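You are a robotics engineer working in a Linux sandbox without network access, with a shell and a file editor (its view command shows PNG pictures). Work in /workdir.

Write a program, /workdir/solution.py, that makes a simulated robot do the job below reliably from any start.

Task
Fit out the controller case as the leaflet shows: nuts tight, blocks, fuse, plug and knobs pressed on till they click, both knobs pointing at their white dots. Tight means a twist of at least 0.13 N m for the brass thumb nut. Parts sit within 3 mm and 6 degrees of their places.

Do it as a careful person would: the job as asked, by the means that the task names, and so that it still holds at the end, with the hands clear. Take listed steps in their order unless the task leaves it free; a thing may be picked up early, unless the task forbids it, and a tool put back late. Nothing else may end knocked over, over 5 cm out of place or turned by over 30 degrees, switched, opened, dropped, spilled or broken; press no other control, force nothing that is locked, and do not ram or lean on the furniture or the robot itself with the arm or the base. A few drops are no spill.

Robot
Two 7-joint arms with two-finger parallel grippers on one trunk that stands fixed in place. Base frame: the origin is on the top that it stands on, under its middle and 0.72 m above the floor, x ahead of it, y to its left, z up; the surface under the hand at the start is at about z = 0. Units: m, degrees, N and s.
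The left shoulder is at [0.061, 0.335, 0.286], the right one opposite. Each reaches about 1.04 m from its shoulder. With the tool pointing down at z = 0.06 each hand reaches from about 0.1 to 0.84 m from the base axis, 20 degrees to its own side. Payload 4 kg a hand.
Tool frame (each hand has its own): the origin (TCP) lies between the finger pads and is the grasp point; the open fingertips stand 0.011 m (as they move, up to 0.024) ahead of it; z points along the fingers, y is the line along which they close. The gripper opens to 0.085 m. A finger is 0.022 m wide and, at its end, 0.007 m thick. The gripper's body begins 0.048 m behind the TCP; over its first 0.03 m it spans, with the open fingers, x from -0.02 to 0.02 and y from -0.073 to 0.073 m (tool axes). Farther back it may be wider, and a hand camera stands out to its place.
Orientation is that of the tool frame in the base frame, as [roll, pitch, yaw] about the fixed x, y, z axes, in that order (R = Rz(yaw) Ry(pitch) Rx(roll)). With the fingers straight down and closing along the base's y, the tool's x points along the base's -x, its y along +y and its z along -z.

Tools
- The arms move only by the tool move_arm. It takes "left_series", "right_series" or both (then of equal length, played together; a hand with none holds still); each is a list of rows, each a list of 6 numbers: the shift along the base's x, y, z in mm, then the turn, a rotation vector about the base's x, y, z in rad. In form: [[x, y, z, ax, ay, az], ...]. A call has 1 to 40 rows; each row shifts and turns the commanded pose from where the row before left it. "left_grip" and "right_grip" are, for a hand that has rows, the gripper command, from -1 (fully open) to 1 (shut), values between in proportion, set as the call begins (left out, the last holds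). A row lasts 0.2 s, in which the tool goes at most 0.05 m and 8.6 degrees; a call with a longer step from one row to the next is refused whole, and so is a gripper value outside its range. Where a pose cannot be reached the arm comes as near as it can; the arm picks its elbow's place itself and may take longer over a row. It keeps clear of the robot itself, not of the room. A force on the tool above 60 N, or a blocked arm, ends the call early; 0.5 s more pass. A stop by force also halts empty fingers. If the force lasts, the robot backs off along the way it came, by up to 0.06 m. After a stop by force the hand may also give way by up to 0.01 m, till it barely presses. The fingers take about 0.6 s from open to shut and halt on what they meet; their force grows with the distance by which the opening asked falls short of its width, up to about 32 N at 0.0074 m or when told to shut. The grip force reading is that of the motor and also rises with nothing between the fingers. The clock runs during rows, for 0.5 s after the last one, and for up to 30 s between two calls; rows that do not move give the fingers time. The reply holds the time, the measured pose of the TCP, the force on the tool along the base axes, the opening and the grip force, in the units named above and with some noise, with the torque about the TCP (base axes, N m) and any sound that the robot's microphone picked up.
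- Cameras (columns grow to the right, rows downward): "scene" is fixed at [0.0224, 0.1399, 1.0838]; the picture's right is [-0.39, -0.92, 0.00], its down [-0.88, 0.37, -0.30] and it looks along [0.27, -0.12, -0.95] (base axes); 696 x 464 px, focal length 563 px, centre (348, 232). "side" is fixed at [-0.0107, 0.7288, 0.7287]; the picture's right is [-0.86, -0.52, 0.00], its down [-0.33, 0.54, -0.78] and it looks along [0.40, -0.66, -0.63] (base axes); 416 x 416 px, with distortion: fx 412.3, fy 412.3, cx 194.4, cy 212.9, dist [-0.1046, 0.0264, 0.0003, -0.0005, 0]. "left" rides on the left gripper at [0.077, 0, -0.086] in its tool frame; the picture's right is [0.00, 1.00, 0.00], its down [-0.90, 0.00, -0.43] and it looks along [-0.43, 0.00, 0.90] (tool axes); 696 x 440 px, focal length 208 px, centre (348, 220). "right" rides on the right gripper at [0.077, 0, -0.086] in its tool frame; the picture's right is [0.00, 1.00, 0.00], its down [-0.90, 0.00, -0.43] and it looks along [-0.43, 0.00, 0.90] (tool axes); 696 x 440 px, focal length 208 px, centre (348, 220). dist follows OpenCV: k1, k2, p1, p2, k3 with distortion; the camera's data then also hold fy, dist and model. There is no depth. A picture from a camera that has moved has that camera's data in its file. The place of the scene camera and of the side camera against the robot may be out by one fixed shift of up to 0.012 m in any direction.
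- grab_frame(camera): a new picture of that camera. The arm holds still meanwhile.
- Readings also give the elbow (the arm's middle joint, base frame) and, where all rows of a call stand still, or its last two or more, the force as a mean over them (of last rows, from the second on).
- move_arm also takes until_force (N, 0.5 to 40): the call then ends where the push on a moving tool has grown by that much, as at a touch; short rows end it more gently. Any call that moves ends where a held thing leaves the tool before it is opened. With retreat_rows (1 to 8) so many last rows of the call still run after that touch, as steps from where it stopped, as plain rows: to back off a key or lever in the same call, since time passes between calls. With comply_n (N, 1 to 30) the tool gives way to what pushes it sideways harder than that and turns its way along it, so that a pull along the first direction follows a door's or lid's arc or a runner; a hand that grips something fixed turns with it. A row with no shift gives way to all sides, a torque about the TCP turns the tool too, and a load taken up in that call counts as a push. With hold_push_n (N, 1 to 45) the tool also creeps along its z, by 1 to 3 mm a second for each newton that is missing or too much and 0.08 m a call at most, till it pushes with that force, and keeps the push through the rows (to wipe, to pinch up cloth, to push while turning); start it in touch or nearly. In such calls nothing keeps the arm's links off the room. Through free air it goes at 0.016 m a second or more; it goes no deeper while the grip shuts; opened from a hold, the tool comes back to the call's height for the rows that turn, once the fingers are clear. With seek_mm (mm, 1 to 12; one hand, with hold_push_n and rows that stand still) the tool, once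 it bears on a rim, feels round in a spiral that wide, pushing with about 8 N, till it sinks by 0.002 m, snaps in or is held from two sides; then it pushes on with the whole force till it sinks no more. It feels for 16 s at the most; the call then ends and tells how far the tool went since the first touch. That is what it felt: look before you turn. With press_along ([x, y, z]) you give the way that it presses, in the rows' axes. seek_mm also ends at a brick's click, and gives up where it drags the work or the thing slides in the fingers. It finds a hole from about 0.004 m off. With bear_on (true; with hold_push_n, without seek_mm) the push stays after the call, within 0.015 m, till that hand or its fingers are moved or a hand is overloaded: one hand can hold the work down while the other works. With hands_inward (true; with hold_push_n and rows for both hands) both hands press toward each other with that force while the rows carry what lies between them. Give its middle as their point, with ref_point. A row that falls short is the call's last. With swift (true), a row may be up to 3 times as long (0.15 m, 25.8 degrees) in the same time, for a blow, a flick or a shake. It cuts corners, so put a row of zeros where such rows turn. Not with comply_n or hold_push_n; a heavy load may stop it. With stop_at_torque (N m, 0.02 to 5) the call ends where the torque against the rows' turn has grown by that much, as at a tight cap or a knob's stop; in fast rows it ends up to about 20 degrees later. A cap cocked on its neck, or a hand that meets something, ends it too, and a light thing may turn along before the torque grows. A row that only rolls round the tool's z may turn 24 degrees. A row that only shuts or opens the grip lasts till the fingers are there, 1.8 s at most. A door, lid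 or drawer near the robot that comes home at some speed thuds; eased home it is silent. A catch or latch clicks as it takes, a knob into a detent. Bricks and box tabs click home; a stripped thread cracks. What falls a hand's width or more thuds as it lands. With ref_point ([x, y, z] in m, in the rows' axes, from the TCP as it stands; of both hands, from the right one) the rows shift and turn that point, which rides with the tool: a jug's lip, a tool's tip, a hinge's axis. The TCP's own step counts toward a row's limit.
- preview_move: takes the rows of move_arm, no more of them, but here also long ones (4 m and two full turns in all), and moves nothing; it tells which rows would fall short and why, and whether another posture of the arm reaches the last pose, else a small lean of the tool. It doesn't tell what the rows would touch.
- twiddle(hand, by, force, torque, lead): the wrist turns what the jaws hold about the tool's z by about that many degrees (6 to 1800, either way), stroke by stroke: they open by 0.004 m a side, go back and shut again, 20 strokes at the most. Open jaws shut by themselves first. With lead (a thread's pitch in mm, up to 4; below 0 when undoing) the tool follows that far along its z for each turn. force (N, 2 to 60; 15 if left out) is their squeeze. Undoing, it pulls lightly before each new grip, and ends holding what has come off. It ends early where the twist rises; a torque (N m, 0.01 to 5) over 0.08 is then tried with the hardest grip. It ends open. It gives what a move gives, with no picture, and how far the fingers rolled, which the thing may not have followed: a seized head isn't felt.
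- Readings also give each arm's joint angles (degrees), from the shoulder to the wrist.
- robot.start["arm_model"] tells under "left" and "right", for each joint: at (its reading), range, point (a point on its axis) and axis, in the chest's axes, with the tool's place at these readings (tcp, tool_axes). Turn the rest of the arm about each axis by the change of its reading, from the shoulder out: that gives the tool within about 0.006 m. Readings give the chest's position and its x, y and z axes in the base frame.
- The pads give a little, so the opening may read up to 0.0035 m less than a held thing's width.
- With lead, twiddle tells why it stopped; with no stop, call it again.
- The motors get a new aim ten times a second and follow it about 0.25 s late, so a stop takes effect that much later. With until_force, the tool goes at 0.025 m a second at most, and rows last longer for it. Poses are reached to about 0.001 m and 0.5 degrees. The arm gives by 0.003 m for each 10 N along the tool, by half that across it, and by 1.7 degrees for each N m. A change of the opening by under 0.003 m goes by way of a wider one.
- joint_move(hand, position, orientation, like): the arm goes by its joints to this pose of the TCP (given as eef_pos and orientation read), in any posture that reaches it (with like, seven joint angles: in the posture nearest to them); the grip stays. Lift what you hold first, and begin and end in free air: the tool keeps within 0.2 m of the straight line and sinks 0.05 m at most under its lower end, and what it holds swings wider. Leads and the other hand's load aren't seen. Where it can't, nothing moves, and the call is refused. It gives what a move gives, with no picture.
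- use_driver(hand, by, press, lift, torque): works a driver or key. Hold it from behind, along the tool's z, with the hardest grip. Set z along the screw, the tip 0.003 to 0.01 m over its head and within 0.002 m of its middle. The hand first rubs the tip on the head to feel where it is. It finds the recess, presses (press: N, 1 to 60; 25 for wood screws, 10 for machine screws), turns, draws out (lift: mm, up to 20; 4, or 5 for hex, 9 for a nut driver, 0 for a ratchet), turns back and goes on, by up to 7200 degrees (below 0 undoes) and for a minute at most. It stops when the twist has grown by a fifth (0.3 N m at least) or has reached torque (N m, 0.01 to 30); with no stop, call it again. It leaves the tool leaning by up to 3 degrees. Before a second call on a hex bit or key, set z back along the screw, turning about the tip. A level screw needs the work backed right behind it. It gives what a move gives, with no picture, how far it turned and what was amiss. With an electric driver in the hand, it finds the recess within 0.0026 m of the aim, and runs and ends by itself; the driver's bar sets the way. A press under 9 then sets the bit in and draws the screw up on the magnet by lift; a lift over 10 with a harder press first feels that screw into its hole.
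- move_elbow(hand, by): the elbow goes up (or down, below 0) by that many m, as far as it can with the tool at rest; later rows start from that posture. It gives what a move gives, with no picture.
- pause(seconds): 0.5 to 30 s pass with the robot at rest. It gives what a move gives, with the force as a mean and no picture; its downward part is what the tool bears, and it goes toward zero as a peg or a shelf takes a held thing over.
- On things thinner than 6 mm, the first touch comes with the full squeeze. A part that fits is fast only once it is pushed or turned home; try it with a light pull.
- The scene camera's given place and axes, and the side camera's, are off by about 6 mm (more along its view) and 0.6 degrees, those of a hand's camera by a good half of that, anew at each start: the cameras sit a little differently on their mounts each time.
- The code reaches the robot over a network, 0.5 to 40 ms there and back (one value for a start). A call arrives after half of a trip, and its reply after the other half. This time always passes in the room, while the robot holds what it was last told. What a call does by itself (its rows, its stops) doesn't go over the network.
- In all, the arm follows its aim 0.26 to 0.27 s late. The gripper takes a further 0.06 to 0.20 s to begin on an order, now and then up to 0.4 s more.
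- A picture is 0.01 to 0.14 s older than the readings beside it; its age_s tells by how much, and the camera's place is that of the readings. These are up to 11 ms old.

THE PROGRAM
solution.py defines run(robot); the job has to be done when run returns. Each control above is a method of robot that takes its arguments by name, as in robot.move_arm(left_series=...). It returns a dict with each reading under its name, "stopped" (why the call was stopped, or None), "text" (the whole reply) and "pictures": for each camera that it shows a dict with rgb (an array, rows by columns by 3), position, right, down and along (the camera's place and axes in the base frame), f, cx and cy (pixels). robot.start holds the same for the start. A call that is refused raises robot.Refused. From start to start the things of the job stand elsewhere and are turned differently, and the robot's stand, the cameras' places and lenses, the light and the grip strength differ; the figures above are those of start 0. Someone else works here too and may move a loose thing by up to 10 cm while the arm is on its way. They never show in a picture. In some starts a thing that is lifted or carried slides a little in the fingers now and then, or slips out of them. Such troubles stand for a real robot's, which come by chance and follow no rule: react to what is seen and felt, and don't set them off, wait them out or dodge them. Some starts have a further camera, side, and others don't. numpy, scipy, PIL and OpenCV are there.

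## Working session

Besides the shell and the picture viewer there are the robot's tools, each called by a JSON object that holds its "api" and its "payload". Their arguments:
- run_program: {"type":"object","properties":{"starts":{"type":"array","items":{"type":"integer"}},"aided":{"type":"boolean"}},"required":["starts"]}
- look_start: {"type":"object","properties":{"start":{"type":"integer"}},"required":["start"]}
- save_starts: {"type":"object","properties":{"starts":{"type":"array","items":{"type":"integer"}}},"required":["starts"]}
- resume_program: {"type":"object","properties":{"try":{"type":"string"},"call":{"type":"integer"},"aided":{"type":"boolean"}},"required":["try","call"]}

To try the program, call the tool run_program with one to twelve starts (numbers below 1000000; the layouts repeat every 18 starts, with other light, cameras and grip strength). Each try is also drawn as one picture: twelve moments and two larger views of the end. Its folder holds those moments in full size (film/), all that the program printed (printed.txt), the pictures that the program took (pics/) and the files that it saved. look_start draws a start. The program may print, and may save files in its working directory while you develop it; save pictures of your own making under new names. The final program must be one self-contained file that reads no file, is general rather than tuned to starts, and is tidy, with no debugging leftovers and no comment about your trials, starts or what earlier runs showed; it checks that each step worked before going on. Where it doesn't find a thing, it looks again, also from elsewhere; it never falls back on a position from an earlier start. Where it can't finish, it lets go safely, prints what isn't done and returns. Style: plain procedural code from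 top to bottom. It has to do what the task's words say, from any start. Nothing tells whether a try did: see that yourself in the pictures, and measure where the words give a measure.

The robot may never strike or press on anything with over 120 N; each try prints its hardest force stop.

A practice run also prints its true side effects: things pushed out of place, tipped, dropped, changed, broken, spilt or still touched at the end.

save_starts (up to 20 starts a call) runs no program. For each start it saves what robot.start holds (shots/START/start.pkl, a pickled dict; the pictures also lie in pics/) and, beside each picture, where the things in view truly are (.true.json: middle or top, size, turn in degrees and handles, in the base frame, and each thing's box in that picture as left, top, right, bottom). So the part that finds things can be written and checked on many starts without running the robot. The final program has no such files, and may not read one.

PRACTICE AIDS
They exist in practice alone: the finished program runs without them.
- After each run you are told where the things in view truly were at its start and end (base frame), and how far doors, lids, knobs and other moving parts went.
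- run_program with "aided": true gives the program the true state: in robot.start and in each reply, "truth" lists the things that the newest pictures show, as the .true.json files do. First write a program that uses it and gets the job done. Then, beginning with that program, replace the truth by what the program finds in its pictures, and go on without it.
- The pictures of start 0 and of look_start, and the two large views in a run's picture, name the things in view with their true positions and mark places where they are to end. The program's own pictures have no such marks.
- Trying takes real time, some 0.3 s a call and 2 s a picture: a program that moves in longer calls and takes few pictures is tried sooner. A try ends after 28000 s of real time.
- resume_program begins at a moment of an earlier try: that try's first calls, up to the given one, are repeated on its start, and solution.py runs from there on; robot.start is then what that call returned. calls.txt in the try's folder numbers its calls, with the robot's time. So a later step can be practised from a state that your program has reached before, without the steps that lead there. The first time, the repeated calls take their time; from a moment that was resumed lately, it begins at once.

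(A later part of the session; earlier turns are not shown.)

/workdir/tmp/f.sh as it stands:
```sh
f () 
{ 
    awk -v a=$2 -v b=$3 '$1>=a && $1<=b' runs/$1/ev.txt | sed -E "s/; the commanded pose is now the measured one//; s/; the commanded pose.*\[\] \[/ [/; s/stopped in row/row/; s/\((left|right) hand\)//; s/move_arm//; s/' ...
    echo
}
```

```bash
cd /workdir; source tmp/f.sh; f 029_start1 115 228; grep -n "60 N\|above" runs/029_start1/ev.txt | cut -c1-200; f 029_start15 150 280; grep check_hold runs/029_start15/ev.txt | cut -c1-150 | tail -5;  f 029_start15 505 530
```

```text
115 inspect nut [576.0, -133.0, 9.0] #20+3 -> nut[576, -134, 8] y-2 t0 q1.65 (err [-0.1, -0.2, -0.5] 0 tilt 0) | others: []
124 confirm #23 right lean 0 nut[576, -134, 8] y-3 t0 q1.60 (err [0.1, -0.2, -0.5] 0 tilt 0) moved [0.2, -0.0, 0.0] 
136 check_hold #24 right lean 0 nut[675, -442, 70] y-30 t7 q1.09 (err [0.4, 0.3, 0.8] 0 tilt 0) moved [-0.3, 0.0, -1.4] pitch -6.8 believed err [0.3, 0.6, 1.6] 0 tilt 0)
139 {until_force: 3} -> row 6 : the force on the tool changed [] [675.5, -442.1, 66.8] F [0.4, -0.2, 1.6] gap 18.0
150 PRINT nut: the nut slipped out of the fingers
166 inspect nut [662.0, -426.0, 10.0] #25+3 -> nut[675, -442, 49] y-6 t174 q1.28 (err [0.4, -0.3, 3.6] 0 tilt 0) | others: []
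166 plan inf
166 staging nut (769, right, 45, [823.0, -548.0, 9.0], 0.0, -135)
188 confirm #28 right lean 45 nut[675, -442, 49] y-8 t174 q0.92 (err [-0.0, 0.1, 3.6] 0 tilt 0) moved [-0.4, 0.4, 0.0] 
195 PRINT nut: the nut slipped out of the fingers
207 inspect nut [675.0, -443.0, 10.0] #29+3 -> nut[675, -442, 45] y-7 t3 q1.42 (err [0.5, -0.5, 0.1] 0 tilt 0) | others: []
217 confirm #32 right lean 0 nut[675, -442, 45] y-5 t3 q1.40 (err [0.4, -0.2, 0.1] 0 tilt 0) moved [-0.1, 0.3, 0.0] 
223 {until_force: 12} -> row 4 : the force on the tool changed [] [675.2, -442.1, 66.2] F [0.4, 0.1, 0.0] gap 17.9
226 PRINT nut: the nut doesnt come free

157 check_seat #25 right lean 0 board[365, -238, 49] y-0 t0 q1.58 (err [-2.2, 1.9, -0.0] -0 tilt 0) moved [0.8, 1.7, -0.2] 
157 == fit nut
166 inspect nut [393.0, -21.0, 9.0] #26+3 -> nut[389, -20, 8] y-0 t0 q1.43 (err [-3.3, -0.4, -0.5] 0 tilt 0) | others: []
176 confirm #29 right lean 0 nut[389, -21, 8] y1 t0 q1.69 (err [-3.2, -0.6, -0.5] 0 tilt 0) moved [0.1, -0.2, 0.0] 
190 check_hold #30 right lean 0 nut[313, -242, 66] y30 t6 q0.18 (err [1.2, -2.8, -2.0] 0 tilt 1) moved [-2.0, -0.0, 2.3] pitch -5.8 believed err [0.6, -1.1, 0.7] 0 tilt 1
190 PRINT nut: the nut has shifted in the fingers
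197 {until_force: 3} -> row 7 : the force on the tool changed [] [401.5, -19.7, 28.9] F [-0.3, -0.4, 0.3] gap 17.8
209 inspect nut [401.0, -20.0, 8.0] #31+3 -> nut[400, -20, 8] y4 t0 q1.54 (err [-2.4, -2.1, -0.5] 0 tilt 0) | others: []
220 confirm #34 right lean 0 nut[399, -19, 8] y5 t0 q1.60 (err [-2.6, -1.5, -0.5] 0 tilt 0) moved [-0.2, 0.7, 0.0] 
233 check_hold #35 right lean 0 nut[313, -241, 65] y15 t6 q0.19 (err [0.6, -1.9, -2.5] 0 tilt 1) moved [-2.0, -0.0, 2.3] pitch -6.1 believed err [-0.1, -0.1, 0.2] 0 tilt 
233 PRINT nut: the nut has shifted in the fingers
240 {until_force: 3} -> row 8 : the force on the tool changed [] [401.3, -19.8, 28.1] F [-0.5, 0.0, -0.2] gap 17.5
252 inspect nut [401.0, -20.0, 7.0] #36+3 -> nut[399, -21, 8] y3 t0 q1.51 (err [-2.9, -0.6, -0.5] 0 tilt 0) | others: []
263 confirm #39 right lean 0 nut[399, -19, 8] y2 t0 q1.68 (err [-3.0, 0.8, -0.5] 0 tilt 0) moved [-0.1, 1.4, 0.0] 
277 check_hold #40 right lean 0 nut[313, -243, 65] y45 t3 q0.26 (err [1.1, -3.0, -3.7] 0 tilt 1) moved [-3.2, -0.0, 3.3] pitch -3.5 believed err [-0.2, -0.1, -0.2] 0 tilt
277 PRINT nut: the nut has shifted in the fingers

653 check_hold #87 left lean 0 nut[313, -239, 70] y165 t7 q0.17 (err [0.8, 0.9, 0.8] 0 tilt 1) moved [1.5, 0.0, -1.2] pitch 7.1 believed err [-0.0, -0
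695 check_hold #92 left lean 0 nut[312, -239, 72] y-0 t4 q0.16 (err [0.3, 0.7, 3.2] 0 tilt 2) moved [0.9, -0.0, -3.8] pitch 3.5 believed err [-0.3, 0.
740 check_hold #97 left lean 0 nut[312, -240, 68] y61 t12 q0.19 (err [-0.4, -0.1, -0.4] 0 tilt 1) moved [-0.5, 0.0, 1.0] pitch 12.2 believed err [0.1,
781 check_hold #102 left lean 0 nut[313, -239, 72] y180 t12 q0.11 (err [1.2, 1.2, 2.9] 0 tilt 1) moved [2.0, 0.0, -3.3] pitch 12.1 believed err [-0.4,
853 check_hold #111 right lean 0 nut[312, -241, 67] y0 t1 q0.16 (err [0.4, -1.0, -1.7] 0 tilt 1) moved [-0.9, 0.0, 1.1] pitch -0.6 believed err [-0.1,
515 inspect nut [422.0, 0.0, 7.0] #66+3 -> nut[421, 3, 8] y-170 t0 q1.28 (err [-0.8, 2.9, -0.5] 0 tilt 0) | others: []
529 confirm #69 left lean 0 nut[419, -2, 8] y-170 t0 q1.59 (err [-2.6, -1.6, -0.5] 0 tilt 0) moved [-1.8, -4.5, 0.0] 
529 PRINT nut: the nut isnt where it was
```

```bash
cd /workdir; wc -l src/*.py; cat tmp/f.sh; cat tmp/build.sh
```

```text
  118 src/a_base.py
  273 src/b_arm.py
   69 src/c_look.py
  125 src/c_see.py
  218 src/d_shape.py
  180 src/d_think.py
   84 src/d_where.py
  471 src/e_job.py
   28 src/f_main.py
 1566 total
f () 
{ 
    awk -v a=$2 -v b=$3 '$1>=a && $1<=b' runs/$1/ev.txt | sed -E "s/; the commanded pose is now the measured one//; s/; the commanded pose.*\[\] \[/ [/; s/stopped in row/row/; s/\((left|right) hand\)//; s/move_arm//; s/'//g; s/ +/ /g; s/the force on the tool changed by as much as was asked/touch/; s/it sank and bears again, or is held from two sides/sank/;s/; the commanded pose is now t//" | cut -c1-170;
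    echo
}
cd /workdir; cat src/a_base.py src/b_arm.py src/c_look.py src/c_see.py src/d_shape.py src/d_think.py src/d_where.py src/e_job.py src/f_main.py > solution.py
[ "$1" = dev ] && cat tmp/devlog.py >> solution.py
python -c "exec(open('/workdir/solution.py').read())"
```

```bash
cd /workdir; cat src/a_base.py src/b_arm.py
```

```text
"""Fit out the controller case: board, nuts, terminal blocks, fuse, knobs and plug.

Lengths are in mm, angles in degrees, and poses are 4 x 4 matrices in the base frame.
"""
import itertools
from types import SimpleNamespace

import cv2
import numpy as np
from scipy.optimize import least_squares, minimize
from scipy.spatial.transform import Rotation

inv = np.linalg.inv
norm = np.linalg.norm

# The case: origin on the bench under its middle, x away from the cable glands.
RIM = 78.0
CASE_HOLES = np.array([[x, y, RIM] for x in (-128.2, 128.2) for y in (-79.1, 79.1)])
SWITCH = np.array([-117.5, 57.0, 57.0])
LEAD_REACH = 310.0
FITTINGS = [((-164, -66, 0), (-140, -40, 54)), ((-171, -40, 0), (-140, 35, 61)),
            ((-168, 44, 0), (-140, 72, 58)), ((-134, 48, 0), (-108, 84, 60))]
FITTINGS += [((x - 10, y - 11, 0), (x + 10, y + 11, 4)) for x in (-105, 105) for y in (-101, 101)]
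BOARD_SEAT = (10.0, 0.0, 34.0)
BENCH = [(-30, -270), (-250, -220), (-290, 20), (-130, 230), (100, 230)]

# The board: origin in the middle of its upper face, x away from the green headers.
RINGS = np.array([[-40.0, y, 0] for y in (-45, 0, 45)])
DOTS = np.array([[57.5, -50, 0], [7.5, -50, 0]])
SINK = (12.0, 0.0, 15.2)
COMPONENTS = [((-102, -78, -30), (102, 78, 1)), ((-1, 30, 0), (23, 69, 33)), ((86, 62, 0), (94, 70, 12)),
              ((66, -56, 0), (78, -44, 7)), ((16, -56, 0), (28, -44, 7)), ((69, -4, 0), (75, 4, 7)),
              ((63, 41, 0), (69, 55, 7)), ((-84, -68, 0), (-78, -36, 7)), ((-84, -11, 0), (-78, 11, 7)),
              ((-84, 36, 0), (-78, 68, 7))]

# Loose parts: origin in the middle; wire openings, pointer and lead face -x.
SIZE = {"nut": (18, 18, 15), "block4": (15, 38, 21), "block3": (15, 29, 21),
        "fuse": (13, 16, 22), "knob": (15, 15, 19), "plug": (13, 21, 18),
        "board": (34, 24, 36.6)}
ROUND = ("nut", "knob")
STEEPEST = {"nut": 2, "block4": 32, "block3": 32, "fuse": 32, "knob": 32, "plug": 47, "board": 32}

# The leaflet's steps after the board: part and the place of its middle on the board.
STEPS = [("nut", (-40, 0, 7.5)), ("nut", (-40, -45, 7.5)), ("nut", (-40, 45, 7.5)),
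         ("block4", (-81, -52, 10.5)), ("block3", (-81, 0, 10.5)), ("block4", (-81, 52, 10.5)),
         ("fuse", (72, 0, 11)), ("knob", (72, -50, 17)), ("knob", (22, -50, 17)),
         ("plug", (66, 48, 9))]

SIDE = {"left": 1, "right": -1}
HOVER = 140.0
TIGHT = 0.13
SNAG = 10000  # the cost of a grasp that may catch the lead
NO_PLAN = (np.inf, None, None)

S = SimpleNamespace()


class Trouble(Exception):
    """An attempt went wrong; the step may be tried again."""


class Failure(Exception):
    """The job can't be finished."""


# ---------------------------------------------------------------- geometry

def shift(x=0.0, y=0.0, z=0.0):
    T = np.eye(4)
    T[:3, 3] = x, y, z
    return T


def turn(axis, angle):
    c, s = np.cos(np.radians(angle)), np.sin(np.radians(angle))
    i, j = {"x": (1, 2), "y": (2, 0), "z": (0, 1)}[axis]
    T = np.eye(4)
    T[i, i], T[i, j], T[j, i], T[j, j] = c, -s, s, c
    return T


def flat(x, y, yaw, z=0.0):
    return shift(x, y, z) @ turn("z", yaw)


def nudge(v):
    """The pose, or poses, of a shift v[:3] and a rotation vector v[3:]."""
    T = np.tile(np.eye(4), v.shape[:-1] + (1, 1))
    T[..., :3, 3], T[..., :3, :3] = v[..., :3], Rotation.from_rotvec(v[..., 3:], degrees=True).as_matrix()
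    return T


def apply(T, points):
    return np.asarray(points, float) @ T[:3, :3].T + T[:3, 3]


def heading(v):
    return np.degrees(np.arctan2(v[1], v[0]))


def wrap(angle):
    return (angle + 180) % 360 - 180


def at_height(T, z):
    return shift(z=z - T[2, 3]) @ T


def circle(radius, count, z=0.0):
    a = np.linspace(0, 2 * np.pi, count, endpoint=False)
    return np.c_[radius * np.cos(a), radius * np.sin(a), np.full(count, z)]


def grid(*axes):
    return np.stack(np.meshgrid(*axes, indexing="ij"), -1).reshape(-1, len(axes)).astype(float)


DOWN = turn("y", 180)


# ---------------------------------------------------------------- arm model

UPPER, FORE, WRIST = 420.8, 314.3, 309.5
LOW = np.array([-170, -120, -170, 8, -170, 12, -168])
HIGH = np.array([170, 120, 170, 143.5, 170, 114, 168])


def shoulder(hand):
    return np.array([60.0, 330.0 * SIDE[hand], 286.0])


def solve(hand, T):
    """Joint angles for a tool pose with the elbow up, or None."""
    s = SIDE[hand]
    w = T[:3, 3] - WRIST * T[:3, 2] - shoulder(hand)
    d = norm(w)
    if not abs(UPPER - FORE) < d < UPPER + FORE:
        return None
    q4 = np.degrees(np.arccos((d * d - UPPER ** 2 - FORE ** 2) / (2 * UPPER * FORE)))
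    q2 = np.degrees(np.arccos(w[2] / d) - np.arccos((UPPER ** 2 + d * d - FORE ** 2) / (2 * UPPER * d)))
    W = turn("y", -q2 - q4) @ turn("z", -heading(w)) @ T @ turn("z", 180)
    q5 = heading(W[:2, 2])
    W = turn("z", -q5) @ W
    q6 = heading((W[2, 2], W[0, 2]))
    q = np.array([-s * heading(w), q2, 0, q4, s * q5, q6, s * heading((W[1, 1], W[1, 0]))])
    return q if (q >= LOW).all() and (q <= HIGH).all() else None


def links(hand, q):
    """Elbow, wrist and tool pose at these joint angles."""
    s = SIDE[hand]
    E = shift(*shoulder(hand)) @ turn("z", -s * q[0]) @ turn("y", q[1]) @ shift(z=UPPER)
    W = E @ turn("z", s * q[2]) @ turn("y", q[3]) @ shift(z=FORE)
    T = W @ turn("z", s * q[4]) @ turn("y", q[5]) @ turn("z", s * q[6] + 180) @ shift(z=WRIST)
    return E[:3, 3], W[:3, 3], T


def gripper(gap):
    """Balls (x, y, z, radius) in the tool frame that outline the hand at this opening."""
    g = gap / 2
    rows = [(24, g + 7, 11), (17, g + 7, 11), (16, g + 14, 11), (6, g + 14, 11), (-4, g + 14, 11),
            (-14, g + 14, 11), (-21, g + 30, 19), (-36, g * 0.7 + 42, 19), (-52, g * 0.4 + 55, 19),
            (-70, 66, 19)]
    balls = [(a * half, b * y, z, 0) for z, outer, half in rows for y in (g, outer)
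             for a in (-1, 0, 1) for b in (-1, 1)]
    balls += [(0, 0, -85, 40), (77, 0, -92, 26), (-36, 0, -100, 26), (52, 22, -150, 38), (52, -22, -150, 38)]
    balls += [(0, 0, -z, 46) for z in (125, 165, 205, 245, 285)]
    return np.array(balls, float)


def box(T, low, high, upright_cylinder=False):
    low, high = np.array(low, float), np.array(high, float)
    return inv(T @ shift(*(low + high) / 2)), (high - low) / 2, upright_cylinder


def thing_boxes(thing):
    half = np.array(SIZE[thing.kind]) / 2
    found = [box(thing.T, -half, half, thing.kind in ROUND)]
    if thing.kind == "board":
        found += [box(thing.T @ inv(shift(*SINK)), low, high) for low, high in COMPONENTS]
    return found


def outline(kind):
    """Balls in a part's own frame that outline it."""
    if kind == "board":
        points = grid(np.linspace(-101, 101, 9), np.linspace(-77, 77, 7), [-3]) - SINK
    elif kind in ROUND:
        points = np.vstack([circle(SIZE[kind][0] / 2, 8, z * SIZE[kind][2] / 2) for z in (-1, 1)])
    else:
        points = grid((-0.5, 0.5), np.linspace(-0.5, 0.5, 5), (-0.5, 0.5)) * SIZE[kind]
    return np.c_[points, np.zeros(len(points))]


def fixtures(more=()):
    """Boxes for the robot's stand, the case, the leaflet, the walls, the rack and what is fitted."""
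    eye = np.eye(4)
    found = [box(eye, (-100, -26, 0), (62, 26, 102)), box(eye, (-47, -47, 0), (47, 47, 45), True),
             box(shift(-5, 0, 100) @ turn("y", -14), (-22, -22, 0), (22, 22, 900), True)]
    for name in SIDE:
        found.append(box(shift(*shoulder(name)), (-48, -48, -286), (48, 48, -90), True))
        found.append(box(shift(*shoulder(name)), (-68, -68, -90), (68, 68, 60), True))
    if S.case is not None:
        for s in (-1, 1):
            found.append(box(S.case @ shift(y=87 * s), (-134, -3, 0), (134, 3, RIM)))
            found.append(box(S.case @ shift(x=136.5 * s), (-3, -85, 0), (3, 85, RIM)))
            fence = max(680 + 120 * s, max(s * apply(inv(S.case), shoulder(name))[1] for name in SIDE) + 220)
            found.append(box(S.case @ shift(y=s * (fence + 300)), (-2000, -300, 0), (2000, 300, 2000)))
            found.append(box(S.case @ shift(x=s * 750), (-300, -2000, 0), (300, 2000, 2000)))
        found += [box(S.case, low, high) for low, high in FITTINGS]
        leaflet, half = (S.case @ shift(150), 320) if S.leaflet is None else (S.leaflet, 212)
        found.append(box(leaflet @ turn("y", 27), (0, -half, -20), (150, half, 300)))
    found += [piece for thing in S.fitted for piece in thing_boxes(thing)]
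    return [np.array(column) for column in zip(*found, *more)]


def obstacles(hand, but=None):
    """Boxes for all that this hand has to keep off when its turn comes, leaving out one thing."""
    found = [piece for thing in S.things if thing is not but for piece in thing_boxes(thing)]
    other = "left" if hand == "right" else "right"
    elbow, wrist, tool = links(other, S.rest[other] if other == S.working else joints(other))
    for a, b, r in ((shoulder(other), elbow, 65), (elbow, wrist, 60), (wrist, tool[:3, 3], 95)):
        along = flat(*a[:2], heading(b - a), a[2]) @ turn("y", heading(((b - a)[2], norm((b - a)[:2]))))
        found.append(box(along, (-r, -r, -50), (r, r, norm(b - a) + 30), True))
    return fixtures(found)


def distance(balls, boxes):
    """The least distance between any of the balls and any of the boxes."""
    frames, half, cylinder = boxes
    p = np.abs(balls[:, :3] @ frames[:, :3, :3].transpose(0, 2, 1) + frames[:, None, :3, 3])
    p[cylinder, :, 0] = np.hypot(p[cylinder, :, 0], p[cylinder, :, 1])
    p[cylinder, :, 1] = 0
    p -= half[:, None]
    return (norm(np.maximum(p, 0), axis=2) + np.minimum(p.max(2), 0) - balls[:, 3]).min()


def carried(T, balls):
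    return np.c_[apply(T, balls[:, :3]), balls[:, 3]]


def clearance(hand, q, balls, boxes):
    """The room left round the hand and forearm; thick parts count with a margin."""
    elbow, wrist, tool = links(hand, q)
    forearm = np.c_[np.linspace(elbow, wrist, 6), np.full(6, 52)]
    balls = np.vstack([carried(tool, balls), forearm])
    balls[balls[:, 3] > 0, 3] += 6
    return min(distance(balls, boxes), (balls[:, 2] - balls[:, 3]).min() + 10)


# ---------------------------------------------------------------- moving

def act(name, **arguments):
    S.reply = getattr(S.robot, name)(**arguments)
    S.clicked = S.clicked or any(line.startswith("heard") and ("snap" in line or "click" in line)
                                 for line in S.reply["text"].splitlines())
    thing = S.held
    if thing is not None and opening(S.working) < thing.gap - 6:
        S.aim[S.working] = where(S.working)
        thing.T, S.held = at_height(where(S.working) @ thing.grasp, 10), None
        grip(S.working, thing.gap)
        raise Trouble(f"the {thing.kind} slipped out of the fingers")
    return S.reply["stopped"]


def where(hand):
    T = shift(*np.array(S.reply[hand + "_eef_pos"]) * 1000)
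    T[:3, :3] = Rotation.from_euler("xyz", S.reply[hand + "_orientation"], degrees=True).as_matrix()
    return T


def joints(hand):
    return np.array(S.reply[hand + "_joint angles"])


def opening(hand):
    return S.reply[hand + "_finger_gap"] * 1000


def rows(hand, series, **options):
    """Play rows, and keep track of the commanded pose."""
    try:
        stopped = act("move_arm", **{hand + "_series": np.array(series, float).tolist()}, **options)
    except S.robot.Refused as refusal:
        raise Trouble(f"a move was refused: {refusal}")
    if stopped or options.get("hold_push_n"):
        S.aim[hand] = where(hand)
    else:
        for row in series:
            S.aim[hand][:3, 3] += row[:3]
            S.aim[hand][:3, :3] = Rotation.from_rotvec(row[3:]).as_matrix() @ S.aim[hand][:3, :3]
    return stopped


def slide(hand, by, step=20.0, **options):
    count = min(40, max(1, int(np.ceil(norm(by) / step))))
    return rows(hand, [np.r_[np.array(by) / count, 0, 0, 0]] * count, **options)


def roll(hand, angle, step, **options):
    """Turn the tool about its own axis, clockwise as seen from behind it."""
    count = max(1, int(np.ceil(abs(angle) / step)))
    return rows(hand, [np.r_[0, 0, 0, S.aim[hand][:3, 2] * np.radians(angle / count)]] * count, **options)


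def grip(hand, gap):
    rows(hand, [np.zeros(6)], **{hand + "_grip": float(np.clip(1 - gap / 42.5, -1, 1))})


def swing(hand, q):
    """Go by the joints to this posture; tells whether the robot took the order."""
    T = links(hand, q)[2]
    try:
        stopped = act("joint_move", hand=hand, position=(T[:3, 3] / 1000).tolist(), like=q.tolist(),
                      orientation=Rotation.from_matrix(T[:3, :3]).as_euler("xyz", degrees=True).tolist())
    except S.robot.Refused:
        return False
    S.aim[hand] = where(hand) if stopped else T
    if stopped:
        raise Trouble(f"the {hand} arm was stopped: {stopped}")
    return True


def step_to(hand, T):
    q = solve(hand, T)
    if q is None or not swing(hand, q):
        raise Trouble(f"a pose is beyond the {hand} arm")


def routes(hand, start, goal, balls, boxes, tries=0, reach=np.inf):
    """Lists of postures that lead clear of everything to the goal, within reach of the switch; the tries are random."""
    up = np.array([0, -1, 0, 0, 0, 0.5, 0])
    need = min(15, clearance(hand, start, balls, boxes) - 2, clearance(hand, goal, balls, boxes) - 2)
    middle = (start + goal) / 2
    ahead = [np.array([np.clip(q[0], -45, 45), 10, 0, 95, 0, 75, q[6]]) for q in (start, middle, goal)]
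    detours = [[], [middle + 3 * up], [middle + 8 * up], [middle + 20 * up], [start + 15 * up, goal + 15 * up], ahead[1:2],
               ahead[::2], [start + 30 * up, goal + 30 * up], [start + 15 * up, ahead[1], goal + 15 * up]]
    for i in range(tries):
        near = np.random.normal([start, middle, goal], np.random.random() * np.array([30, 20, 0, 30, 0, 15, 30]))
        detours.append([np.clip(q, LOW + 1, HIGH - 1) for q in (near[:1], near[1:2], near[2:], near[::2], near)[i % 5]])
    switch = np.zeros(3) if S.case is None else apply(S.case, SWITCH)
    for via in detours:
        stops, places = [start] + via + [goal], [links(hand, q)[2][:3, 3] for q in via]
        if all(p[2] > HOVER - 26 and norm(p - switch) < reach for p in places) and all(
                clearance(hand, q, balls, boxes) >= need for a, b in zip(stops, stops[1:])
                for q in np.linspace(a, b, 3 + int(np.abs(b - a).max() / 5))):
            yield stops[1:]


def travel(hand, T, load=None):
    """Go through free air to T, by another way if one is refused; load is the thing in the hand."""
    balls, goal, boxes = gripper(opening(hand)), solve(hand, T), obstacles(hand, load)
    if load is not None:
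        balls = np.vstack([balls, carried(load.grasp, outline(load.kind))])
    reach = LEAD_REACH if load is not None and load.kind == "plug" else np.inf
    for refused in range(0 if goal is None else 12):
        stops = next(itertools.islice(routes(hand, joints(hand), goal, balls, boxes, 1000, reach), refused, None), None)
        if stops is None:
            break
        if all(swing(hand, q) for q in stops):
            return
    raise Trouble(f"no free way for the {hand} arm")


def rise(hand):
    height = where(hand)[2, 3]
    if height < HOVER - 26:
        slide(hand, (0, 0, HOVER - height))


def rest_posture(hand):
    """The arm folded up beside its base, as far outward as there is room."""
    boxes = obstacles(hand)
    postures = [np.array([-outward, 5, 0, 112, 0, 63, 0]) for outward in (60, 45, 30, 15, 0)]
    return next((q for q in postures if clearance(hand, q, gripper(85), boxes) > 10), joints(hand))


def park(hand):
    rise(hand)
    q = np.r_[S.rest[hand][:6], np.clip(joints(hand)[6], -160, 160)]
    if clearance(hand, q, gripper(85), obstacles(hand)) < 5:
        q = S.rest[hand]
    if np.abs(q - joints(hand)).max() > 3:
        travel(hand, links(hand, q)[2])


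def take_turn(hand):
    """Let this arm work, with the other one out of its way."""
    if S.working != hand:
        park("left" if hand == "right" else "right")
        S.working = hand
```

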